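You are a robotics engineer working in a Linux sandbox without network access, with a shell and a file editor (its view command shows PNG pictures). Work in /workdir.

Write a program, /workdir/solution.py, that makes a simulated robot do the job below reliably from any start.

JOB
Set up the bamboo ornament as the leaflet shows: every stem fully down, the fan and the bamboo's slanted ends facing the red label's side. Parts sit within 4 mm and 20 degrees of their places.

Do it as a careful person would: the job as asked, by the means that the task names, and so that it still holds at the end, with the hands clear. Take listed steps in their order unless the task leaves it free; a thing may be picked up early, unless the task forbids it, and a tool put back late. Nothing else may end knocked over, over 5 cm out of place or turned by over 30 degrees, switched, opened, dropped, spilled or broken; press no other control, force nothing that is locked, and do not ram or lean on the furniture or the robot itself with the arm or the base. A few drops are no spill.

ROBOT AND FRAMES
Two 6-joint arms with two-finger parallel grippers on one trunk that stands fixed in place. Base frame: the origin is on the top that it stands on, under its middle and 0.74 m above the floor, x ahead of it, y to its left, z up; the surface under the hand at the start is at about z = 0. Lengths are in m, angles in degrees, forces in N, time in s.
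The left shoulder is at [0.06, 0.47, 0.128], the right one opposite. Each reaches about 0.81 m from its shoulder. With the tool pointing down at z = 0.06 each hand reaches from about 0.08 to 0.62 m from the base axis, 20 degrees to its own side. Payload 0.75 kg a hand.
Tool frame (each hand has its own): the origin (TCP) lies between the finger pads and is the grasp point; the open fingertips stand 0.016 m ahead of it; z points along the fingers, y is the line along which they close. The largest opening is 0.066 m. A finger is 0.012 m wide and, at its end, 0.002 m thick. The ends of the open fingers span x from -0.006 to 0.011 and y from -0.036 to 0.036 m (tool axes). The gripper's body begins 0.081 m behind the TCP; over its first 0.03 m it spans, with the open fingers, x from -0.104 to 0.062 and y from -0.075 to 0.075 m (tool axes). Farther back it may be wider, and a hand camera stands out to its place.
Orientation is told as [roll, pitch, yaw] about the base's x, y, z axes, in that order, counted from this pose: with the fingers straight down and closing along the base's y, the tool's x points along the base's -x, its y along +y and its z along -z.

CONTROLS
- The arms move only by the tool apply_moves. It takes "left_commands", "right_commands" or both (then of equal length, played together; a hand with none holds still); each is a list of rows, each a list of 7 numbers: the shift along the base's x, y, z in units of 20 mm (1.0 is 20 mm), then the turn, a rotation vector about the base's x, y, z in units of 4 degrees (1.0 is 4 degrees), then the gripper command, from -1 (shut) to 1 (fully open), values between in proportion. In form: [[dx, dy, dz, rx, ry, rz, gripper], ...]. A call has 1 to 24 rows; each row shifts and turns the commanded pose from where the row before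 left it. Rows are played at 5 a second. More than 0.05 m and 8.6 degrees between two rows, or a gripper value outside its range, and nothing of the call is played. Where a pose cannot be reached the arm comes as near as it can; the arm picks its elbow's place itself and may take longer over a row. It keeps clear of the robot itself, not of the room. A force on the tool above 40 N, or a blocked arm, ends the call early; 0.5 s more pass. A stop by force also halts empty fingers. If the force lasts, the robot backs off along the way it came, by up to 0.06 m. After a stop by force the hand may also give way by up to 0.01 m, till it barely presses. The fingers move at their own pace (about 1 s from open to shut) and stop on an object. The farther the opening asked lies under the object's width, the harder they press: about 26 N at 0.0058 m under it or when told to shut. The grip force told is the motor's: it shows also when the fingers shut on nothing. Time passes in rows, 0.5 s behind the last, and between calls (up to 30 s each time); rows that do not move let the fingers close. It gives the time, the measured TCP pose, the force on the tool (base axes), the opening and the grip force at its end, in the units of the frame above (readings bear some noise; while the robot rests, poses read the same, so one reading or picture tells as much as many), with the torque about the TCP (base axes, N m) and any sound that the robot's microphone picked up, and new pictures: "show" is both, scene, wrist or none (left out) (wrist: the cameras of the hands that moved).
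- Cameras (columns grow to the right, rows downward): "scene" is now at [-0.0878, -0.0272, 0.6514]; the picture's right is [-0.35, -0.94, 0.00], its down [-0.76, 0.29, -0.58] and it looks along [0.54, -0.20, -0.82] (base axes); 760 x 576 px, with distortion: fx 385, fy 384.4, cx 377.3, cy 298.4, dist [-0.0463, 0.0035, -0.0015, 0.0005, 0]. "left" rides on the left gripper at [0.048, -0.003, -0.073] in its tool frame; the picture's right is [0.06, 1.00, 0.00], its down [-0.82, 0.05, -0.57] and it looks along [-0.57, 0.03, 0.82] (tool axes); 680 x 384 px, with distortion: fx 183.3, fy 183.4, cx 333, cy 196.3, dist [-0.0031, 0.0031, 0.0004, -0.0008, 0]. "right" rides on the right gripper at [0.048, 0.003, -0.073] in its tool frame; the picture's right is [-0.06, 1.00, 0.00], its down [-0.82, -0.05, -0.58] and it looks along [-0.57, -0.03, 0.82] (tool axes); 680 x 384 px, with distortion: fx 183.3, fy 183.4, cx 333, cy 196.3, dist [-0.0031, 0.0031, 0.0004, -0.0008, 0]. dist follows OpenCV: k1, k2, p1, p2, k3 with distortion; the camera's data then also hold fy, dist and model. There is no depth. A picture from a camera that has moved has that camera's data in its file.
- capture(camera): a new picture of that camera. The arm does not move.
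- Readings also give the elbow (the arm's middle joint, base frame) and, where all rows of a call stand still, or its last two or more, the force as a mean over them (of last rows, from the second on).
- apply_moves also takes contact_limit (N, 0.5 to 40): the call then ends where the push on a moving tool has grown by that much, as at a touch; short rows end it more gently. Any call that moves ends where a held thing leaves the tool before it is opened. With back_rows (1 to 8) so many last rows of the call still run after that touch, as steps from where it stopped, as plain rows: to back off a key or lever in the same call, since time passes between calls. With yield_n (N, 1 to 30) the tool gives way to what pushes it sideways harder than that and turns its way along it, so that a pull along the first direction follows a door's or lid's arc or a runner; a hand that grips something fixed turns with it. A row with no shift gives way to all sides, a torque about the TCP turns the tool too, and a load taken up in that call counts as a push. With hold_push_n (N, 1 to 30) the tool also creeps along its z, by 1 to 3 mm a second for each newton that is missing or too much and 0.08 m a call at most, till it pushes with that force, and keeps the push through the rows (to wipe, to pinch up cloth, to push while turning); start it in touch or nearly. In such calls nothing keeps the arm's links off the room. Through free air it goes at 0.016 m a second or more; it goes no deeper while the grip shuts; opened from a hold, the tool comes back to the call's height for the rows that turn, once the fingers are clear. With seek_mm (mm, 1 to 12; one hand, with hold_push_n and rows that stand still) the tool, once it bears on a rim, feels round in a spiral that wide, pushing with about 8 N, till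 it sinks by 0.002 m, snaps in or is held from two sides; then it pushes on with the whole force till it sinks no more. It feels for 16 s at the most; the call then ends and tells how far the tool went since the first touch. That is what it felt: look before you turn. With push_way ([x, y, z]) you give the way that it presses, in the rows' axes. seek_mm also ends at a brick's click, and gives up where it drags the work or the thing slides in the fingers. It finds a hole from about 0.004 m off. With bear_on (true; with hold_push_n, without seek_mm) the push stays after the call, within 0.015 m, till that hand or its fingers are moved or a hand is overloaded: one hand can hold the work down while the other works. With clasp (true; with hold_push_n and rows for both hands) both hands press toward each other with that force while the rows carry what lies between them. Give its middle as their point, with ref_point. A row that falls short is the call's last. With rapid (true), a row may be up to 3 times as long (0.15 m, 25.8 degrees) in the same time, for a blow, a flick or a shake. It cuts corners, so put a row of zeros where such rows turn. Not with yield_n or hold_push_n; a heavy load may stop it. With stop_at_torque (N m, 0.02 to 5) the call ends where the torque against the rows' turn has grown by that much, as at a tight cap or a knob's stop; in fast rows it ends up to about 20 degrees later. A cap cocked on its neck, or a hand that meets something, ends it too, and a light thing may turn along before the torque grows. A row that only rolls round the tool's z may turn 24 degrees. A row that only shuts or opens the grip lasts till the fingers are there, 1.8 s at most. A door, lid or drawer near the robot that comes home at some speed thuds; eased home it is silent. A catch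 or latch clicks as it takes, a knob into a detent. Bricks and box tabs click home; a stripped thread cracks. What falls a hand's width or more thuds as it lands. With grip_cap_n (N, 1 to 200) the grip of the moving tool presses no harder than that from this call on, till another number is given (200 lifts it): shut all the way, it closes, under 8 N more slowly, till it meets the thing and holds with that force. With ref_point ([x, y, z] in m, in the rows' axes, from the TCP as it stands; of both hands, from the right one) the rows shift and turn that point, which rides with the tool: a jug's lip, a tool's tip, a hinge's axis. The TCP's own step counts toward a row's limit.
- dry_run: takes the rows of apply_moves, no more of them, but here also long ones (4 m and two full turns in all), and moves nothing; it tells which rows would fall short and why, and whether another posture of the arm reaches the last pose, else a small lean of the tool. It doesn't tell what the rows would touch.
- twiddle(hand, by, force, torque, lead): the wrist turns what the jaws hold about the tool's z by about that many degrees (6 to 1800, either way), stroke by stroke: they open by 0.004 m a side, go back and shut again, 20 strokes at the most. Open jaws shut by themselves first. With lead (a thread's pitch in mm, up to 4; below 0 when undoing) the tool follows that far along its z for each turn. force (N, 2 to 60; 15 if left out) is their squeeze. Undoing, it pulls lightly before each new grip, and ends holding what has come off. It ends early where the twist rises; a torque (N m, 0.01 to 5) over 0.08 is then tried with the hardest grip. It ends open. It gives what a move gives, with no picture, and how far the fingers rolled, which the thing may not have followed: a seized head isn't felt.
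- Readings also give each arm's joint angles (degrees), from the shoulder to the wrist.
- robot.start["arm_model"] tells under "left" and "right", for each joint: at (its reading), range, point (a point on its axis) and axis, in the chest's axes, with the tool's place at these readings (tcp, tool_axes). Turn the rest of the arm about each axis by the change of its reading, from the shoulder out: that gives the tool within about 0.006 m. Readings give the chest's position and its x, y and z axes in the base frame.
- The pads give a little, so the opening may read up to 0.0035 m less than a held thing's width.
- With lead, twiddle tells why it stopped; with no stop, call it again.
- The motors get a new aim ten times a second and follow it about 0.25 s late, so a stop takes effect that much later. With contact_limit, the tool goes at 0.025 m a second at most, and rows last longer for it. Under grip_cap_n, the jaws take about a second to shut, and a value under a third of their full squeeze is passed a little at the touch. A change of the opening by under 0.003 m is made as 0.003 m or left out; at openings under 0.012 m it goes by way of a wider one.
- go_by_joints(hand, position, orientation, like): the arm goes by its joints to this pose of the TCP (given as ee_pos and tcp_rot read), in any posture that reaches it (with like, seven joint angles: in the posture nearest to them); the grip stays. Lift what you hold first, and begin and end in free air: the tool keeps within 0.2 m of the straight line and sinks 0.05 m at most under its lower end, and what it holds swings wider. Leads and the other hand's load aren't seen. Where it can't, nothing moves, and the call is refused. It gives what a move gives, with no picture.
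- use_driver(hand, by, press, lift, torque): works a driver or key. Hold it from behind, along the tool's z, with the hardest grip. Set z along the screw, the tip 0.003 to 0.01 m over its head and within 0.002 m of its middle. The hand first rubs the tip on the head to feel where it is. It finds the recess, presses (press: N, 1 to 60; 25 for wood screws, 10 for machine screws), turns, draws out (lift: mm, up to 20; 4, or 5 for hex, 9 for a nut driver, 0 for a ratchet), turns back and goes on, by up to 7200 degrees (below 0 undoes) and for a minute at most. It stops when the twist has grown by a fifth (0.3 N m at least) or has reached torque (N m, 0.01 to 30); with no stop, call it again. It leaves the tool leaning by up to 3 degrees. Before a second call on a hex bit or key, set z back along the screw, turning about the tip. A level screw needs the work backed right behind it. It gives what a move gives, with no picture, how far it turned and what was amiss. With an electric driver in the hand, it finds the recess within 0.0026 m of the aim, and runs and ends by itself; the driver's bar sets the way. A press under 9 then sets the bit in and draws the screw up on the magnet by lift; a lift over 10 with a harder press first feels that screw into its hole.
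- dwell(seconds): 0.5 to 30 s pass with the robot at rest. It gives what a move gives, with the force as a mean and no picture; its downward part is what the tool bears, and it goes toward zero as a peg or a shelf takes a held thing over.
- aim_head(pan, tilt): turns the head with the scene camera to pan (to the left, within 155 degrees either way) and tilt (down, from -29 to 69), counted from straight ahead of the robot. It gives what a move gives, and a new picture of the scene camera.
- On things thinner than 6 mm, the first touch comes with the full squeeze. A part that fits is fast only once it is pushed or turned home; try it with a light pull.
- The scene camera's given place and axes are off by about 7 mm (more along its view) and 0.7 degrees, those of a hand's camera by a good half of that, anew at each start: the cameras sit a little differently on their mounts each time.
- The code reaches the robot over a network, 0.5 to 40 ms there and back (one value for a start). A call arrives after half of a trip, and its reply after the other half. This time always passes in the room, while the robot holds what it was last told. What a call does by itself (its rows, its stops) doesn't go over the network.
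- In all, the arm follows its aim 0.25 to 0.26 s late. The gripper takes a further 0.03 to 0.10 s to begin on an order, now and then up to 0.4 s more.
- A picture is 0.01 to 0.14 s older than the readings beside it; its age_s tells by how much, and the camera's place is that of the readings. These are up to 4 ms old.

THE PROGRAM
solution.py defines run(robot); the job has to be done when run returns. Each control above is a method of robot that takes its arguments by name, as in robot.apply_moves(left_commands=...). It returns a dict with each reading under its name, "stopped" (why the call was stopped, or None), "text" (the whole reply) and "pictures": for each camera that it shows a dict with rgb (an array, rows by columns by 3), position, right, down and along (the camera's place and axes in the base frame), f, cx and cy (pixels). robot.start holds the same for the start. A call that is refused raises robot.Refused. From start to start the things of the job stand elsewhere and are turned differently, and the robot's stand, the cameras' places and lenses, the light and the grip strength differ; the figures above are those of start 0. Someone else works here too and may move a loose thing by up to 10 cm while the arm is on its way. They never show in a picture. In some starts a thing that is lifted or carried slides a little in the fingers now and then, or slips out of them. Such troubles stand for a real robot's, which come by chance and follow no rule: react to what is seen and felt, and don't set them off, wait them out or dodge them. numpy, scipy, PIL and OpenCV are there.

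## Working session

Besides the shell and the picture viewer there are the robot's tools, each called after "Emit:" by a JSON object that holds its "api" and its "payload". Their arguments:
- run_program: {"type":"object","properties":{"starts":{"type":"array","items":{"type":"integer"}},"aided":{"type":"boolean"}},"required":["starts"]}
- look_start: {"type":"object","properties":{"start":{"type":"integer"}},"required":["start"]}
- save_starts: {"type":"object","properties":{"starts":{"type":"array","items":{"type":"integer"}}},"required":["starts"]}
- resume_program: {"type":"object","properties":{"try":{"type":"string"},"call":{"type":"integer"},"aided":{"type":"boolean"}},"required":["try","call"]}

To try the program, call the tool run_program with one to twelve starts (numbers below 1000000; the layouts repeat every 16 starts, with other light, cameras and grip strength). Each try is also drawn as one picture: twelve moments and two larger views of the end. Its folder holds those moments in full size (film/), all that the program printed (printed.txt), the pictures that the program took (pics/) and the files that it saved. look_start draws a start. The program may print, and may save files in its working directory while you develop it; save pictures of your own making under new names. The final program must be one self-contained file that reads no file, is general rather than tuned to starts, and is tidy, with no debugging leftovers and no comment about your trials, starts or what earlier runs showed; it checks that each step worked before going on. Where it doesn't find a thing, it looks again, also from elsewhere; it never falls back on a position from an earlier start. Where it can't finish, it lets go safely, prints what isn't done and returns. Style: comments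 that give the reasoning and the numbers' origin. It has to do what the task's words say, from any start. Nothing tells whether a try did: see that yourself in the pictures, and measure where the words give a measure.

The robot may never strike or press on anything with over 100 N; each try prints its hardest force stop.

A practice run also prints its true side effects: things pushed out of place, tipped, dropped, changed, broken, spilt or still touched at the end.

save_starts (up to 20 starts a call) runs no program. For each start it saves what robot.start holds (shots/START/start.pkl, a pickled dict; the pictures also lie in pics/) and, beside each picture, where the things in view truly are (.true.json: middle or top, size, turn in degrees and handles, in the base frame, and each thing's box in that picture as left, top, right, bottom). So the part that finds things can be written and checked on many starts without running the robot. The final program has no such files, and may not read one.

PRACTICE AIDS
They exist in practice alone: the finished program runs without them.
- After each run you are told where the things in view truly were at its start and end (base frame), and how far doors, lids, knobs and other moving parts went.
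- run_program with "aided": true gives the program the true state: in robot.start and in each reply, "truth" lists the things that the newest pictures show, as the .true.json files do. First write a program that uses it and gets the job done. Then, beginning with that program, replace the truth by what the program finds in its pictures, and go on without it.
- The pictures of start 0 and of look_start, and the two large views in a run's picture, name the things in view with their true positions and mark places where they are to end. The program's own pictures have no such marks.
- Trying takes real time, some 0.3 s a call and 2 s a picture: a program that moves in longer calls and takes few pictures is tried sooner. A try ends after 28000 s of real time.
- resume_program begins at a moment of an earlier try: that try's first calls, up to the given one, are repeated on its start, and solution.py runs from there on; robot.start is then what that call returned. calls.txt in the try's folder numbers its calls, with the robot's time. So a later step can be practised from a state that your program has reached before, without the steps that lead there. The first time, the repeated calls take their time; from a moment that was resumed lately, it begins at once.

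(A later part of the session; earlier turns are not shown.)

```bash
cd /workdir && ls && wc -l src/*.py && cat build.sh && cat src/a_head.py src/b_kin.py
```

```text
an3.py
an4.py
an5.py
build.sh
cal1.py
cal2.py
cal3.py
dev
dv.py
e1.py
e2.py
fake.py
geo.py
grip1.py
lib.py
mont.py
par.sh
pics
runs
shots
solution.py
src
src_old1
src_old2
src_old3
start0
sub.py
t1.py
t10.py
t11.py
t12.py
t13.py
t14.py
t15.py
t16.py
t17.py
t18.py
t19.py
t2.py
t20.py
t21.py
t22.py
t23.py
t24.py
t25.py
t26.py
t27.py
t3.py
t30.py
t31.py
t32.py
t33.py
t34.py
t35.py
t36.py
t37.py
t38.py
t39.py
t4.py
t40.py
t41.py
t42.py
t43.py
t5.py
t6.py
t7.py
t8.py
t9.py
tip1.py
tl.py
v
vis0.py
   102 src/a_head.py
   137 src/b_kin.py
    90 src/bb_looks.py
   201 src/c_parts.py
   268 src/d_arm.py
   228 src/e_view.py
   142 src/f_scene.py
   448 src/g_find.py
   255 src/h_plan.py
   388 src/i_job.py
  2259 total
#!/bin/bash
# build.sh extra files...
cd /workdir; export LC_ALL=C; cat src/*.py "$@" > solution.py
from collections import namedtuple
from copy import copy

import cv2
import numpy as np
from scipy.ndimage import map_coordinates
from scipy.optimize import least_squares
from scipy.sparse.csgraph import dijkstra
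from scipy.spatial.distance import cdist
from scipy.spatial.transform import Rotation

MM, DEG = 1e-3, np.pi / 180
X, Y, Z = np.eye(3)
ORIGIN = np.eye(4)


class Trouble(Exception):
    """A step did not work; the caller looks again and tries anew."""


class NoWay(Trouble):
    """An arm cannot get to where it was sent; it has not set out."""


class Unseen(Trouble):
    """The pictures do not show a part in the fingers that should have it."""


# ---------------------------------------------------------------- poses
# A pose is a 4 x 4 matrix. All helpers also take stacks of them.

def pose(rotation=np.eye(3), position=(0, 0, 0)):
    rotation, position = np.asarray(rotation, float), np.asarray(position, float)
    T = np.zeros(np.broadcast_shapes(rotation.shape[:-2], position.shape[:-1]) + (4, 4))
    T[..., :3, :3], T[..., :3, 3], T[..., 3, 3] = rotation, position, 1
    return T


def shift(position):
    return pose(position=position)


def along(axis, distance):
    return shift(np.multiply.outer(distance, axis))


def turn(axis, angle):
    return twist(np.multiply.outer(angle, np.r_[0, 0, 0, axis]))


def twist(step):
    """The pose of a shift (first three numbers) and a rotation vector (last three)."""
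    step = np.asarray(step, float)
    rotation = Rotation.from_rotvec(step[..., 3:].reshape(-1, 3)).as_matrix()
    return pose(rotation.reshape(step.shape[:-1] + (3, 3)), step[..., :3])


def inverse(T):
    back = np.swapaxes(T[..., :3, :3], -1, -2)
    return pose(back, -(back @ T[..., :3, 3:])[..., 0])


def trued(T):
    """Rid of the rounding errors that would grow as poses are built on one another."""
    rotation = T[..., :3, :3]
    return pose(1.5 * rotation - 0.5 * rotation @ np.swapaxes(rotation, -1, -2) @ rotation, T[..., :3, 3])


def carry(T, points):
    """Points (..., n, 3) given in the frame T, in the frame that T is given in."""
    return points @ np.swapaxes(T[..., :3, :3], -1, -2) + T[..., None, :3, 3]


def difference(start, end):
    """The shift and the rotation vector, in base axes, that lead from one pose to another."""
    rotation = end[..., :3, :3] @ np.swapaxes(start[..., :3, :3], -1, -2)
    vector = Rotation.from_matrix(rotation.reshape(-1, 3, 3)).as_rotvec()
    return np.concatenate([end[..., :3, 3] - start[..., :3, 3],
                           vector.reshape(rotation.shape[:-2] + (3,))], -1)


def norm(v):
    return np.linalg.norm(v, axis=-1)


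def unit(v):
    return v / (norm(v)[..., None] + 1e-12)


def wrapped(angle):
    return (angle + np.pi) % (2 * np.pi) - np.pi


def heading(T):
    return np.arctan2(T[..., 1, 0], T[..., 0, 0])


def grid(*axes):
    """All combinations of the given values, one in each row."""
    return np.stack(np.meshgrid(*axes, indexing="ij"), -1).reshape(-1, len(axes)).astype(float)


# ---------------------------------------------------------------- the arm's geometry
# Link lengths and the upper arm's crank are those of robot.start["arm_model"]. The joint limits
# are its ranges less a reserve; the wrist is kept bent one way, clear of its singular posture,
# so that every tool pose has one posture and the robot's own choice agrees with ours.
UPPER_ARM, CRANK, FOREARM, WRIST_TO_TCP = 0.30594, 11.31 * DEG, 0.3, 0.19974
SHOULDERS = {"left": np.array([0.06, 0.47, 0.128]), "right": np.array([0.06, -0.47, 0.128])}
LOWEST = np.array([-165, -96, 22, -162, 14, -162]) * DEG
HIGHEST = np.array([165, 65, 170, 162, 120, 162]) * DEG
WIDEST = 0.066


def links(q, shoulder):
    """Tool pose, elbow and wrist for joint angles q (..., 6)."""
    upper = turn(Z, q[..., 0]) @ turn(Y, q[..., 1] + CRANK)
    fore = upper @ turn(Y, q[..., 2] - CRANK)
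    tool = fore @ turn(Z, q[..., 3]) @ turn(Y, q[..., 4]) @ turn(Z, q[..., 5])
    elbow = shoulder + UPPER_ARM * upper[..., :3, 2]
    wrist = elbow + FOREARM * fore[..., :3, 2]
    tool[..., :3, 3] = wrist + WRIST_TO_TCP * tool[..., :3, 2]
    return tool, elbow, wrist


def posture(tool, shoulder):
    """Joint angles for tool poses, and how far they keep from the limits (below 0: no way)."""
    wrist = tool[..., :3, 3] - WRIST_TO_TCP * tool[..., :3, 2] - shoulder
    waist = np.arctan2(wrist[..., 1], wrist[..., 0])
    cosine = (norm(wrist) ** 2 - UPPER_ARM ** 2 - FOREARM ** 2) / (2 * UPPER_ARM * FOREARM)
    bend = np.arccos(np.clip(cosine, -1, 1))
    lean = (np.arctan2(norm(wrist[..., :2]), wrist[..., 2])
            - np.arctan2(FOREARM * np.sin(bend), UPPER_ARM + FOREARM * np.cos(bend)))
    hand = turn(Y, -lean - bend) @ turn(Z, -waist) @ tool
    q = np.stack([waist, lean - CRANK, bend + CRANK,
                  np.arctan2(hand[..., 1, 2], hand[..., 0, 2]),
                  np.arccos(np.clip(hand[..., 2, 2], -1, 1)),
                  np.arctan2(hand[..., 2, 1], -hand[..., 2, 0])], -1)
    return q, np.minimum(q - LOWEST, HIGHEST - q).min(-1)


def tool_facing(azimuth, tilt):
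    """The tool tilted from straight down toward an azimuth, its camera on the lower side."""
    return turn(Z, azimuth) @ turn(Y, np.pi - np.asarray(tilt))


# The gripper as balls (x, y, z, radius in mm, tool axes), from the task's figures and from
# pictures of one hand taken by the other. A finger is a wedge: (z, from x, to x, thickness).
FINGER = [(15, -3, 8, 2.5), (10, -4.5, 9.5, 4), (4, -7, 11.5, 6), (-3, -9.5, 13.5, 8.5),
          (-12, -13, 16.5, 11.5), (-23, -17, 20, 15.5), (-35, -22, 24, 19.5),
          (-47, -25, 27, 23), (-65, -21, 22, 26)]
FINGER_BALLS = MM * np.array([(x, t / 2, z, t / 2) for z, x0, x1, t in FINGER for x in
                              np.linspace(x0 + t / 2, x1 - t / 2, 3 if z < 0 else 4)])
BODY_BALLS = MM * np.array(
    [(x, y, -86, 12) for x in (-11, 12) for y in np.linspace(-66, 66, 9)]      # finger rail
    + [(-30, y, -86, 12) for y in (-18, 0, 18)] + [(-50, 0, -100, 16)]        # bracket
    + [(-86, 0, -116, 33), (48, 0, -82, 19), (32, 0, -92, 12)]                # both cameras
    + [(-10, 0, -113, 33), (-5, 0, -145, 32), (0, 0, -175, 34), (0, 0, -200, 36)])  # to the wrist


def gripper_balls(opening):
    """(n, 4) in tool axes, the fingers first."""
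    finger = FINGER_BALLS + [0, opening / 2, 0, 0]
    return np.vstack([finger, finger * [1, -1, 1, 1], BODY_BALLS])


def arm_balls(q, shoulder, on_tool):
    """Centres (..., n, 3) and radii (n) of the whole arm, with the given balls on its tool."""
    tool, elbow, wrist = links(q, shoulder)
    fore = np.linspace(0, 0.86, 7)[:, None]
    upper = np.linspace(0.45, 0.85, 4)[:, None]
    centres = np.concatenate([carry(tool, on_tool[:, :3]),
                              elbow[..., None, :] * (1 - fore) + wrist[..., None, :] * fore,
                              shoulder * (1 - upper) + elbow[..., None, :] * upper], -2)
    return centres, np.r_[on_tool[:, 3], [0.045] * 7, [0.055] * 4]


# ---------------------------------------------------------------- obstacles

class Solid:
    """A box with rounded upright edges; fully rounded, a cylinder. Sizes in mm, in its frame.
    Its top may be cut off at a slant, down by `slant` mm toward -y, or be domed."""

    def __init__(self, frame, x, y, z, rounding=0.0, slant=0.0, dome=0.0):
        spans = MM * np.array([x, y, z], float)
        self.half = (spans[:, 1] - spans[:, 0]) / 2
        self.frame = frame @ shift(spans.mean(1))
        self.rounding, self.slant, self.dome = rounding * MM, slant * MM, dome * MM
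        self.extent = np.abs(self.frame[:3, :3]) @ self.half

    def distance(self, points):
        local = (points - self.frame[:3, 3]) @ self.frame[:3, :3]
        beyond = np.abs(local) - self.half
        side = corner_distance(beyond[:, 0], beyond[:, 1], self.rounding)
        distance = corner_distance(side, beyond[:, 2], self.dome)
        if self.slant:
            normal = unit(np.array([0, -self.slant, 2 * self.half[1]]))
            distance = np.maximum(distance, (local - self.half) @ normal)
        return distance


def corner_distance(a, b, radius):
    a, b = a + radius, b + radius
    return np.hypot(np.maximum(a, 0), np.maximum(b, 0)) + np.minimum(np.maximum(a, b), 0) - radius


def cylinder(frame, radius, z, **top):
    return Solid(frame, (-radius, radius), (-radius, radius), z, radius, **top)


AMPLE = 0.03  # gaps are not worked out beyond this


def gaps(centres, radii, solids, balls=None):
    """The gap between each ball and the nearest solid, or the nearest of some other balls."""
    points = centres.reshape(-1, 3)
    size = np.broadcast_to(radii, centres.shape[:-1]).ravel()
    gap = np.full(len(points), AMPLE)
    columns = np.ascontiguousarray(points.T)

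    def within(middle, extent):
        near = np.flatnonzero(np.abs(columns[2] - middle[2]) < size + (extent[2] + AMPLE))
        for i in (1, 0):
            near = near[np.abs(columns[i, near] - middle[i]) < size[near] + (extent[i] + AMPLE)]
        return near

    for solid in solids:
        near = within(solid.frame[:3, 3], solid.extent)
        if len(near):
            gap[near] = np.minimum(gap[near], solid.distance(points[near]) - size[near])
    if balls is not None:
        others, other_radii = balls
        low, high = (others - other_radii[:, None]).min(0), (others + other_radii[:, None]).max(0)
        near = within((low + high) / 2, (high - low) / 2)
        for some in np.array_split(near, len(near) // 4000 + 1):
            apart = cdist(points[some], others) - other_radii
            gap[some] = np.minimum(gap[some], apart.min(1) - size[some])
    return gap.reshape(centres.shape[:-1])
```

```bash
cd /workdir && cat src/bb_looks.py src/c_parts.py
```

```text
# ---------------------------------------------------------------- how things look
# Each pixel gets a bit for every colour that it could be. The ranges of hue (degrees), saturation
# and brightness hold about nine in ten pixels of that surface, in light and in shade.
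COLOUR_RANGES = [
    ((46, 102), (0.56, 1), (14, 170)),    # bamboo
    ((74, 140), (0.2, 0.64), (8, 160)),   # pine needles, the kale's outer leaves
    ((25, 48), (0.85, 1), (60, 255)),     # the fan
    ((-2, 12), (0.55, 1), (30, 255)),     # berries, the fan's sun, the label
    ((-23, -1), (0.3, 0.95), (40, 255)),  # plum blossom
    ((-80, -22), (0.3, 1), (25, 255)),    # kale
    ((10, 29), (0.33, 0.85), (18, 175)),  # stems
    ((27, 62), (0.22, 0.84), (100, 255)),  # light wood, the bamboos' cut
    ((-120, 240), (0, 0.25), (125, 255)),  # paper, the base's top
    ((5, 45), (0.3, 0.8), (30, 215)),     # the leaflet's brown pictures
    ((-120, 240), (0, 1), (0, 75))]       # holes, deep shade, the robot
GREEN, NEEDLES, GOLD, RED, PINK, PURPLE, BROWN, WOOD, PALE, PRINT, DARK, OPEN = (
    1 << bit for bit in range(len(COLOUR_RANGES) + 1))  # OPEN: not covered by the own fingers
DARKER, YELLOWER = unit(np.array([(-1, -1, -1), (1.5, 0.7, -1.5)]))  # tints, as directions in RGB
PART_COLOURS = GREEN | NEEDLES | GOLD | RED | PINK | PURPLE


def colour_bits(rgb):
    hsv = cv2.cvtColor(cv2.GaussianBlur(rgb.astype(np.float32), (3, 3), 0.6), cv2.COLOR_RGB2HSV)
    hsv[..., 0] = (hsv[..., 0] + 120) % 360 - 120
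    bits = np.zeros(rgb.shape[:2], np.uint16)
    for bit, ranges in enumerate(COLOUR_RANGES):
        bits |= (cv2.inRange(hsv, *zip(*ranges)) > 0).astype(np.uint16) << bit
    return bits


def ring(radius, z, count=24, slope=0.0, start=0.0):
    angle = (np.arange(count) + start) * 2 * np.pi / count
    x, y = radius * np.cos(angle), radius * np.sin(angle)
    return np.c_[x, y, z + slope * y]


class Look:
    """A thing's appearance, given in mm in its own frame.
    Patches are bits of its surface, for finding it: each has a place, an area (as a vector along
    its normal), the colours that speak for it and those that say nothing. They come in numbered
    sections, which all count alike.
    Points around it are such that its main colour has to end before them.
    Pieces give the outlines that serve to measure it: convex hulls of points or, if they have
    `normals`, closed lines on its surface, with their inside to the left. That inside is known
    by its colours or by a tint against the outside. The real line strays from theirs by `rough`."""

    Piece = namedtuple("Piece", "points rough colours tint normals")

    def __init__(self, colour=0):
        self.colour = colour
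        self.points, self.areas, self.around = np.zeros((3, 0, 3), np.float32)
        self.good, self.idle, self.sections = np.zeros((3, 0), np.uint16)
        self.pieces = []

    def add_patches(self, section, points, areas, good, idle=0):
        self.sections = np.append(self.sections, np.full(len(points), section))
        self.points = np.vstack([self.points, MM * points], dtype=np.float32)
        self.areas = np.vstack([self.areas, np.broadcast_to(areas, points.shape)], dtype=np.float32)
        self.good = np.append(self.good, np.full(len(points), good, np.uint16))
        self.idle = np.append(self.idle, np.full(len(points), idle, np.uint16))

    def add_around(self, *points):
        self.around = np.vstack([self.around, *(MM * np.array(p) for p in points)], dtype=np.float32)

    def add_piece(self, points, rough, colours=0, tint=(0, 0, 0), normals=None):
        colours = np.broadcast_to(colours, len(points)).astype(np.uint16)
        self.pieces.append(self.Piece(MM * points, rough * MM, colours, tint, normals))

    def add_round_patches(self, section, profile, count, good, idle=0, keep=None):
        """Of the surface turned from a profile [(z, radius)], a ring of them every 7 mm or so."""
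        for (z0, r0), (z1, r1) in zip(profile, profile[1:]):
            rings = max(1, round(np.hypot(z1 - z0, r1 - r0) / 7))
            for n in range(rings):
                z, r = z0 + (z1 - z0) * (n + 0.5) / rings, r0 + (r1 - r0) * (n + 0.5) / rings
                start = 0.382 * len(self.points) / count  # staggered by the golden angle
                points = ring(max(r - 1, 0), z, count, start=start)
                areas = ring(z1 - z0, r0 - r1, count, start=start)
                kept = keep(points) if keep else slice(None)
                self.add_patches(section, points[kept], areas[kept] * 2 * np.pi * r / count / rings,
                                 good, idle)

    def add_flat_patches(self, section, frame, x, y, step, good, idle=0):
        """Of a rectangle in the x-y plane of a frame (whose position is in mm as well)."""
        counts = [max(1, round((high - low) / step)) for low, high in (x, y)]
        points = grid(*(np.linspace(low, high, 2 * count + 1)[1::2]
                        for (low, high), count in zip((x, y), counts)), [0])
        area = (x[1] - x[0]) * (y[1] - y[0]) / len(points)
        self.add_patches(section, carry(frame, points), area * frame[:3, 2], good, idle)


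# ---------------------------------------------------------------- the ornament
# Sizes in mm, measured on the parts. The base's frame lies on the table under its middle with
# the red label toward -y. A part's frame lies in its foot with z along its stem; the fan and the
# bamboos' slanted ends face its -y, so a part in its place is turned just like the base.
BASE_HALF, BASE_TOP, RIM_TOP, HOLE_FLOOR = 75, 65, 68, 35
HOLE_DEPTH = BASE_TOP - HOLE_FLOOR
STEM, CANE = 5.8, 13.8  # radii of the sprigs' stems and of the bamboos
HOLES = MM * np.array([(17, 5), (-17, 5), (0, 40), (-51, 44), (51, 44),
                       (55, -8), (-55, -8), (28, -46), (-28, -46)])
HOLE_RADII = MM * np.array([14.4] * 3 + [6.4] * 6)
HOLE_MOUTHS = np.c_[HOLES, np.full(len(HOLES), BASE_TOP * MM)]


CUT, BORE = 40, 9.3  # the slanted end's drop from back to front, and the radius of its hollow
STEM_PROFILE = [(0, 4.6), (1.5, STEM), (52, STEM)]


class Kind:
    """A sort of part: a round stem up to the neck, and above it a head of the given radius.
    `faces` is the number of its sides that may face the label; 0 if that does not matter.
    `holds` lists where the fingers may take it: (height, half its thickness there)."""

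    faces, depth = 0, None

    def __init__(self, name, length, neck, stem, head, colour):
        self.name, self.length, self.neck, self.stem, self.head = name, length, neck, stem, head
        self.colour, self.look = colour, Look(colour)
        self.heart = (neck + length) / 2  # the middle of what has that colour
        self.holds = [(height, stem) for height in np.r_[neck - 8:14:-13]]

    def add_stem(self, head_colours):
        # Its lowest 30 mm may be in a hole, so wood says nothing there.
        self.look.add_round_patches(0, [(0, STEM), (30, STEM)], 4, BROWN, head_colours | WOOD)
        self.look.add_round_patches(0, [(30, STEM), (52, STEM)], 5, BROWN, head_colours)
        self.look.add_piece(np.vstack([ring(r, z) for z, r in STEM_PROFILE]), 0.15, BROWN | DARK)

    def stem_balls(self):
        return [(0, 0, z, self.stem) for z in np.arange(self.stem, self.neck, self.stem + 3)]


class Bamboo(Kind):
    faces = 1

    def __init__(self, name, length):
        super().__init__(name, length, length - CUT, CANE, CANE, GREEN)
        self.heart = length / 2 - 5
        self.holds = [(height, CANE) for height in np.r_[self.neck + 1:14:-14]]
        slope, middle = 1.48, length - CUT / 2
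        normal = unit(np.array([0, -slope, 1]))
        waist = (self.neck + 15) / 2
        self.look.add_round_patches(0, [(0, CANE), (30, CANE)], 4, GREEN, WOOD | PALE)
        self.look.add_round_patches(0, [(30, CANE), (waist, CANE)], 5, GREEN)
        self.look.add_round_patches(1, [(waist, CANE), (self.neck - 10, CANE)], 5, GREEN)
        self.look.add_round_patches(2, [(self.neck - 10, CANE), (length, CANE)], 10, GREEN,
                                    keep=lambda p: p[:, 2] < middle + slope * p[:, 1] - 2)
        self.look.add_patches(2, ring(11.6, middle, 14, slope), 60 * normal, WOOD | PALE)
        self.look.add_patches(2, ring(5.5, middle, 6, slope), 60 * normal, WOOD | BROWN | PRINT, DARK)
        self.look.add_around(ring(CANE + 8, 45, 5), ring(8, length + 2, 6, slope), ring(8, length + 15, 6))
        rim = ring(CANE, middle, 24, slope)
        self.look.add_piece(np.vstack([ring(CANE - 1.4, 0), ring(CANE - 0.2, 1.5), rim]), 0.3,
                            np.repeat([GREEN, GREEN, GREEN | WOOD | PALE], 24))
        self.look.add_piece(rim, 0.3, WOOD | PALE, normals=normal)
        self.look.add_piece(ring(BORE, middle, 24, slope), 0.2, tint=DARKER, normals=normal)
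        for node in np.r_[length - 54:HOLE_DEPTH:-55]:  # light bands, 4 mm wide
            for z, sense in (node - 2, 1), (node + 2, -1):
                self.look.add_piece(ring(CANE, z)[::sense], 0.3, tint=YELLOWER, normals=ring(1, 0)[::sense])

    def solids(self, frame):
        return [cylinder(frame, CANE, (0, self.length), slant=CUT)]

    def balls(self):
        """(n, 4) in the part's frame, the foot first."""
        return MM * np.array(self.stem_balls() + [(0, 0, self.neck + 2, CANE),
                                                  (0, 4, self.length - 22, 11), (0, 8, self.length - 8, 7)])


class Sprig(Kind):
    """Its head is given as a profile [(z, radius)]."""

    def __init__(self, name, profile, colour, other_colours=0, rough=1.8):
        super().__init__(name, profile[-1][0], profile[0][0], STEM, max(r for _, r in profile), colour)
        self.add_stem(colour | other_colours)
        low, high = profile[1][0] + 4, profile[-2][0] - 5  # where its sides run about parallel
        self.holds += [(height, self.head) for height in np.linspace(low, high, 1 + (high - low) // 10)]
        profile = [(self.neck, 0)] + profile + [(self.length, 0)]
        self.look.add_round_patches(1, profile[:4], 7, colour | other_colours)
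        self.look.add_round_patches(2, profile[3:], 7, colour, other_colours)
        self.look.add_around(ring(self.head + 7, self.heart, 8), ring(6, self.length + 8, 3),
                             ring(12, self.neck - 10, 3))
        self.look.add_piece(np.vstack([ring(r, z) for z, r in profile[1:-1]]), rough, colour | other_colours)

    def solids(self, frame):
        return [cylinder(frame, STEM, (0, self.neck + 4)),
                cylinder(frame, self.head, (self.neck, self.length), dome=7)]

    def balls(self):
        end = min(self.head, (self.length - self.neck) / 2)
        return MM * np.array(self.stem_balls() + [
            (0, 0, z, self.head) for z in np.linspace(self.neck + end, self.length - end, 4)])


class Fan(Kind):
    """A plate, `depth` thick either way: a sector of 40 mm radius and 86 degrees from the stem's
    top, with a red sun on both faces."""

    faces, depth = 2, 2

    def __init__(self, name):
        super().__init__(name, 90, 56, STEM, 27, GOLD)
        self.add_stem(GOLD | RED)
        self.heart = 76
        self.holds += [(72, self.depth), (80, self.depth)]
        radius, angle = grid([15, 22, 29, 36], np.linspace(-36, 36, 6) * DEG).T
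        arc = np.linspace(-43, 43, 9) * DEG
        rim = np.c_[39 * np.sin(arc), 0 * arc, 50 + 39 * np.cos(arc)]
        for side in (-1, 1):
            points = np.c_[radius * np.sin(angle), 0 * angle + 2 * side, 50 + radius * np.cos(angle)]
            sun = np.hypot(points[:, 0], points[:, 2] - 76) < 7.3
            areas = np.outer(radius * 1.75, side * Y)
            self.look.add_patches(1, points[~sun], areas[~sun], GOLD, RED)
            self.look.add_patches(2, ring(4, 0, 5)[:, [0, 2, 1]] + [0, 2 * side, 76], 30 * side * Y, RED)
        self.look.add_patches(1, rim, 35 * (rim - 50 * Z) / 40, GOLD, WOOD)
        self.look.add_around(rim * 1.2 - 10 * Z, grid([-12, 12], [-12, 12], [76]), ring(18, 52, 4))
        plate = np.vstack([rim, [(-4, 0, 55.5), (4, 0, 55.5)]])
        self.look.add_piece(np.vstack([plate - 1.7 * Y, plate + 1.7 * Y]), 0.5, GOLD)

    def solids(self, frame):
        thick = (-self.depth, self.depth)
        return [cylinder(frame, STEM, (0, self.neck)), Solid(frame, (-16, 16), thick, (self.neck, 90)),
                Solid(frame, (-self.head, self.head), thick, (68, 85))]

    def balls(self):
        return MM * np.array(self.stem_balls() + [(0, 0, 68, 9)]
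                             + [(x, 0, 85 - x * x / 60, 6) for x in range(-22, 23, 11)])


SHORT, MIDDLE, TALL = Bamboo("short bamboo", 125), Bamboo("middle bamboo", 155), Bamboo("tall bamboo", 185)
PINE = Sprig("pine sprig", [(60, 4), (78, 12.5), (95, 14), (114, 13.5), (126, 6)], NEEDLES)
BERRY = Sprig("berry sprig", [(61, 6), (68, 12.8), (90, 13), (103, 12.5), (115, 5)], RED)
PLUM = Sprig("plum blossom sprig", [(62, 5), (69, 10.5), (95, 11), (116, 10.5), (124, 5)], PINK)
KALE = Sprig("kale rosette", [(50, 14.5), (58, 20.7), (66, 21.5), (73, 15.5), (77, 8)], PURPLE, NEEDLES, 1.2)
FAN = Fan("gold fan")
ORDER = [SHORT, MIDDLE, TALL, PINE, PINE, BERRY, PLUM, FAN, KALE]  # the leaflet's, and HOLES'


def block_look(half_x, half_y, height):
    """The outline of a wooden block and of its top."""
    look = Look(WOOD)
    look.add_around(grid([-half_x - 8, half_x + 8], np.linspace(-half_y, half_y, 5), [height]),
                    grid(np.linspace(-half_x, half_x, 5), [-half_y - 8, half_y + 8], [height]))
    top = grid([-half_x, half_x], [-half_y, half_y], [height])[[0, 2, 3, 1]]
    look.add_piece(np.vstack([top, top * [1, 1, 0]]), 0.5, WOOD | PALE | BROWN | GOLD)
    look.add_piece(top, 0.25, WOOD | PALE, normals=Z)
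    return look


def base_look():
    look = block_look(BASE_HALF, BASE_HALF, RIM_TOP)
    for quarter in range(4):
        side = turn(Z, quarter * 90 * DEG)
        wall = side @ shift(-BASE_HALF * Y) @ turn(X, 90 * DEG)
        look.add_flat_patches(0, side @ shift(RIM_TOP * Z), (-75, 68), (-74, -68), 14, WOOD, PART_COLOURS)
        look.add_flat_patches(1, side @ shift(BASE_TOP * Z), (-62, 62), (-66, -56), 20, PALE | WOOD, PART_COLOURS)
        look.add_flat_patches(2, wall, (-75, 75), (2, 14), 20, WOOD | GOLD | BROWN)
        look.add_flat_patches(3, wall, (-24, 24), (24, 44), 12, WOOD | GOLD | BROWN if quarter else RED)
    for mouth, radius in zip(HOLE_MOUTHS / MM, HOLE_RADII / MM):
        look.add_patches(4, mouth + ring(0.5 * radius, 0, 3), 50 * Z, DARK | BROWN | PART_COLOURS)
        look.add_piece(mouth + ring(radius, 0), 0.1, tint=DARKER, normals=Z)
    return look


STAND_TOP, STAND_FLOOR = 28, 6


def stand_look(half_x, half_y):
    look = block_look(half_x, half_y, STAND_TOP)
    look.add_flat_patches(0, shift(STAND_TOP * Z), (-half_x, half_x), (-half_y, half_y), 11,
                          WOOD, PART_COLOURS | BROWN)
    return look


# The leaflet's frame lies in the middle of its lower edge, its face toward -y.
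LEAFLET_HALF, LEAFLET_SLOPE, LEAFLET_LEAN = 210, 300, 28 * DEG


def leaflet_look():
    """Its three brown pictures, and the blank paper around them."""
    look, sheet = Look(), shift([-5, 0, 0]) @ turn(X, 90 * DEG - LEAFLET_LEAN)
    for x, y in ((92, 190), (20, 120)), ((-12, 55), (25, 55)), ((-188, -128), (168, 212)):
        look.add_flat_patches(0, sheet, x, y, 14, PRINT, PART_COLOURS)
    for x, y in (((-205, 205), (3, 14)), ((66, 84), (14, 125)), ((196, 208), (14, 280)),
                 ((-40, -22), (14, 135)), ((-208, -198), (14, 240)), ((-205, -120), (226, 238)),
                 ((-205, 205), (140, 148))):
        look.add_flat_patches(1, sheet, x, y, 16, PALE)
    return look


BASE_LOOK, LEAFLET_LOOK = base_look(), leaflet_look()
STANDS = {half: stand_look(*half) for half in ((83, 64), (64, 64))}  # the bamboos', the sprigs'
```

```bash
cd /workdir && cat src/d_arm.py
```

```text
# ---------------------------------------------------------------- moving an arm

class Arm:
    """One arm. Its readings are off by some mm and degrees; `errors` holds what explains that:
    six joint offsets, a shift of the shoulder, and a shift and a turn of the camera on its mount.
    Everything outside this class is in true poses and true joint angles."""

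    ERROR_SIZES = np.r_[np.array([1, 0.5, 0.5, 2.5, 1.5, 2.5]) * DEG, [2.5 * MM] * 3,
                        [3 * MM] * 3, [0.4 * DEG] * 3]
    LEVERS = np.array([0.6, 0.6, 0.5, 0.25, 0.3, 0.13])  # how far each joint moves the hand, m/rad
    # Friction holds a joint till its command leads it by about this much (measured; on the low side).
    SLACK = np.array([0.25, 0.5, 0.4, 0.1, 0.1, 0.15]) * DEG

    def __init__(self, robot, side, scene):
        self.robot, self.side, self.scene = robot, side, scene
        self.other, self.errors = None, np.zeros(len(self.ERROR_SIZES))
        self.opening = WIDEST  # as told to the fingers
        self.load = None       # the Part in the fingers
        self.ahead = []        # tool poses that it is about to take; the other arm keeps off them
        self.take_reading(robot.start)
        self.aim = self.q      # the joint angles last commanded, counted as they are read
        picture = robot.start["pictures"][side]
        axes = np.array([picture["right"], picture["down"], picture["along"]]).T
        camera = pose(Rotation.from_matrix(axes).as_matrix(), picture["position"])
        self.mount = inverse(self.reading[1]) @ camera
        self.lens = Lens(picture)

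    def take_reading(self, reply):
        joints = np.delete(reply[self.side + "_joint angles"], 2) * DEG
        if self.side == "left":
            joints *= [-1, 1, 1, -1, 1, -1]  # its rolling joints count the other way
        rotation = Rotation.from_euler("xyz", reply[self.side + "_tcp_rot"], degrees=True)
        self.reading = joints, pose(rotation.as_matrix() @ np.diag([-1, 1, -1]),
                                    reply[self.side + "_ee_pos"])
        self.width = reply[self.side + "_gripper_width"]
        self.force = np.array(reply[self.side + "_wrist_force"])

    def true_tool(self, joints, read_tool, errors):
        shoulder = SHOULDERS[self.side]
        return (links(joints + errors[:6], shoulder + errors[6:9])[0]
                @ inverse(links(joints, shoulder)[0]) @ read_tool)

    @property
    def shoulder(self):
        return SHOULDERS[self.side] + self.errors[6:9]

    @property
    def camera(self):
        """The camera's pose on the tool."""
        return self.mount @ twist(self.errors[9:])

    @property
    def tool(self):
        return self.true_tool(*self.reading, self.errors)

    @property
    def q(self):
        return posture(self.tool, self.shoulder)[0]

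    def on_tool(self):
        """The balls that ride on the tool as it is now, its load among them."""
        balls = gripper_balls(self.width)
        return np.vstack([balls, self.load.balls_in(self.load.grip)]) if self.load else balls

    def balls(self, tools, on_tool):
        """Centres and radii of the arm in all of these poses together."""
        centres, radii = arm_balls(posture(np.array(tools), self.shoulder)[0], self.shoulder, on_tool)
        return centres.reshape(-1, 3), np.tile(radii, len(tools))

    def claim(self):
        """The room that the other arm has to leave to this one."""
        return self.balls([self.tool] + self.ahead, self.on_tool())

    def screen(self):
        """What of it may hide something from the other arm's camera."""
        return self.balls([self.tool], gripper_balls(self.width))

    def clearance(self, q, on_tool=None, solids=None, shun_other=True):
        """The least gap to anything in postures q. Parts far from the TCP count as a little
        bigger, since a degree or two of sag moves them more."""
        on_tool = self.on_tool() if on_tool is None else on_tool
        centres, radii = arm_balls(q, self.shoulder, on_tool)
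        count = len(on_tool)
        radii[:count] += 0.03 * norm(on_tool[:, :3])
        gap = gaps(centres, radii, self.scene.obstacles() if solids is None else solids,
                   self.other.claim() if shun_other else None).min(-1)
        own = norm(centres[..., :count:3, None, :] - centres[..., None, -4:, :])
        return np.minimum(gap, (own - radii[:count:3, None] - radii[-4:]).min((-1, -2)))

    def call(self, control, **arguments):
        try:
            reply = getattr(self.robot, control)(**arguments)
        except self.robot.Refused as refusal:
            raise Trouble(f"the robot refused a move: {refusal}") from None
        self.take_reading(reply)
        self.other.take_reading(reply)
        return reply

    def rows(self, postures):
        """Rows through these postures. They count from where the arm is read to be, so its sag
        is carried along. Where a joint turns round, its command crosses the slack at once."""
        path = np.vstack([self.q, postures]) - self.errors[:6]
        leads = [np.clip(self.aim - path[0], -self.SLACK, self.SLACK)]
        for step in np.diff(path, axis=0):
            leads.append(np.clip(leads[-1] + 5 * step, -self.SLACK, self.SLACK))
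        self.aim = path[-1] + leads[-1]
        read = links(path + leads, SHOULDERS[self.side])[0]
        steps = difference(read[:-1], read[1:]) / ([20 * MM] * 3 + [4 * DEG] * 3)
        return [[*map(float, step), self.grip_command] for step in steps]

    @property
    def grip_command(self):
        return float(np.clip(2 * self.opening / WIDEST - 1, -1, 1))

    def still(self, count):
        return [[0.0] * 6 + [self.grip_command]] * count

    def play(self, rows, picture=False):
        """Plays rows; gives a View from their end if asked. A stop, or a load lost, is Trouble."""
        rows = rows + self.still(2 if picture else 0)
        for first in range(0, len(rows), 24):
            last = first + 24 >= len(rows)
            reply = self.call("apply_moves", show="wrist" if picture and last else "none",
                              **{self.side + "_commands": rows[first:first + 24]})
            if reply["stopped"]:
                self.aim = self.q - self.errors[:6]
                raise Trouble(f"the {self.side} arm was stopped: {reply['stopped']}")
        return View(self, reply) if picture else None

    def look(self):
        return self.play([], picture=True)

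    def line(self, goal, step=10 * MM):
        """Postures that take the tool straight to a pose."""
        start = self.tool
        way = difference(start, goal)
        count = int(np.ceil(max(norm(way[:3]) / step, norm(way[3:]) / (5 * DEG), 1)))
        steps = twist(np.linspace(0, 1, count + 1)[1:, None] * way)
        poses = pose(steps[:, :3, :3] @ start[:3, :3], steps[:, :3, 3] + start[:3, 3])
        return posture(poses, self.shoulder)[0]

    def glide(self, goal, picture=False):
        return self.play(self.rows(self.line(goal)), picture)

    def nudge(self, offset):
        self.glide(shift(offset) @ self.tool)

    def settle(self, goal, within):
        """Works the tool in on a pose, as friction leaves it short. `within`: mm along its axes."""
        for _ in range(5):
            miss = difference(ORIGIN, inverse(goal) @ self.tool)
            if (np.abs(miss[:3]) < np.multiply(within, MM)).all() and norm(miss[3:]) < 1.5 * DEG:
                return
            self.glide(goal)

    def lift(self, offset):
        """Moves by an offset, and on along it till the readings show that it has got there."""
        goal, way = self.tool[:3, 3] + offset, unit(offset)
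        for _ in range(3):
            left = (goal - self.tool[:3, 3]) @ way
            if left < 3 * MM:
                return
            self.nudge(left * way)

    def set_opening(self, opening):
        if abs(opening - self.opening) > 1 * MM:
            self.opening = min(opening, WIDEST)
            self.play(self.still(1))

    def grips(self, width):
        """Whether the shut fingers have met something about that wide. The pads give up to 3.5 mm,
        and a sprig's head is thinner in places than its outline."""
        return width - 9 * MM < self.width < width + 4 * MM

    def emptied(self):
        return self.width < 0.4 * MM

    def clear_of(self, tool, least=0.0):
        """The pose nearest to the given one, and at least so much higher, that has 15 mm of room
        all round and a straight way to it that is nowhere tighter than there."""
        offsets = np.vstack([grid([-1, 0, 1], [-1, 0, 1], [0]) * side + height * Z for side in (10 * MM, 22 * MM)
                             for height in np.r_[0, 6, 12:140:16] * MM + least]
                            + [np.outer(np.r_[15:100:15] * -MM, tool[:3, 2]) + least * Z])
        q, room = posture(along(offsets, np.linspace(0, 1, 7)) @ tool, self.shoulder)
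        gap = self.clearance(q)
        lack = (np.maximum(15 * MM - gap[-1], 0) + 3 * np.maximum(gap[0] - gap.min(0), 0)
                + np.maximum(np.minimum(room[0], 0) - room.min(0), 0))
        return shift(offsets[(norm(offsets) + 15 * lack).argmin()]) @ tool

    def get_clear(self):
        if self.clearance(self.q) < 10 * MM:
            self.glide(self.clear_of(self.tool))

    def route(self, goal, rng):
        """Postures from here to a goal, joined by straight runs in the joints that keep clear of
        everything: the shortest way through random stops, its legs checked only as needed."""
        ends = np.array([self.q, goal])
        on_tool, solids = self.on_tool(), self.scene.obstacles()
        at_ends = self.clearance(ends, on_tool, solids)
        if at_ends[1] < 0 or (goal < LOWEST - 3 * DEG).any() or (goal > HIGHEST + 3 * DEG).any():
            raise NoWay(f"the {self.side} arm cannot be where it should go")

        def free(q):
            # Near its ends a way may be as tight as they are; it has to open up from there.
            away = norm((q[:, None] - ends) * self.LEVERS)
            needed = np.minimum((at_ends - 3 * MM + 0.06 * away).min(1), 18 * MM)
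            return self.clearance(q, on_tool, solids) >= needed

        def leg_free(a, b):
            count = int(np.abs(b - a) @ self.LEVERS / (15 * MM)) + 3
            return free(np.linspace(a, b, count)).all()

        if leg_free(*ends):
            return ends
        for spread in (1, 2):
            share = np.clip(rng.uniform(-0.4, 1.4, (400, 1)), 0, 1)
            tools = links(ends[0] * (1 - share) + ends[1] * share, self.shoulder)[0]
            size = rng.uniform(0.1, 1, (400, 1))
            tools[:, :3, 3] += size * (rng.normal(0, 0.05 * spread, (400, 3)) + 0.17 * Z)
            tools = tools @ twist(size * rng.normal(0, [0] * 3 + [0.25 * spread] * 3, (400, 6)))
            stops, room = posture(tools, self.shoulder)
            stops = stops[room > 0]
            stops = np.vstack([ends, stops[free(stops)][:120]])
            length = cdist(stops * self.LEVERS, stops * self.LEVERS) ** 1.1 + 0.03
            checked = np.zeros(length.shape, bool)
            length[0, 1] = length[1, 0] = np.inf
            for _ in range(250):
                total, before = dijkstra(length, indices=0, return_predecessors=True)
                if not np.isfinite(total[1]):
                    break
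                way = [1]
                while way[-1]:
                    way.append(before[way[-1]])
                for a, b in zip(way, way[1:]):
                    if not checked[a, b] and not leg_free(stops[a], stops[b]):
                        length[a, b] = length[b, a] = np.inf
                        break
                    checked[a, b] = checked[b, a] = True
                else:
                    return stops[way[::-1]]
        raise NoWay(f"no free way for the {self.side} arm")

    def travel(self, goal, picture=False):
        """Goes to a posture around the obstacles, slowly at both ends."""
        self.get_clear()
        way = self.route(goal, self.scene.rng)
        fine = np.vstack([np.linspace(a, b, 40)[1:] for a, b in zip(way, way[1:])])
        fine = np.vstack([way[:1], fine])
        tools = links(fine, self.shoulder)[0]
        steps = difference(tools[:-1], tools[1:])
        # A row is at most 32 mm, 7.5 degrees of the tool and 10 degrees of any joint.
        time = np.r_[0, np.cumsum(np.max([norm(steps[:, :3]) / (32 * MM),
                                          norm(steps[:, 3:]) / (7.5 * DEG),
                                          np.abs(np.diff(fine, axis=0)).max(1) / (10 * DEG)], 0))]
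        pace = np.minimum(1, 0.4 * (1 + np.arange(int(time[-1]) + 3)))
        pace = np.minimum(pace, pace[::-1])
        ticks = np.cumsum(pace) / pace.sum() * time[-1]
        postures = np.stack([np.interp(ticks, time, joint) for joint in fine.T], 1)
        return self.play(self.rows(postures), picture)

    def park(self):
        """Goes high over its own side of the table, out of the other arm's way."""
        tool = shift([0.27, SHOULDERS[self.side][1], 0.36]) @ tool_facing(0, 0)
        goal = posture(tool, self.shoulder)[0]
        if np.abs(goal - self.q).max() > 6 * DEG:
            self.travel(goal)
```

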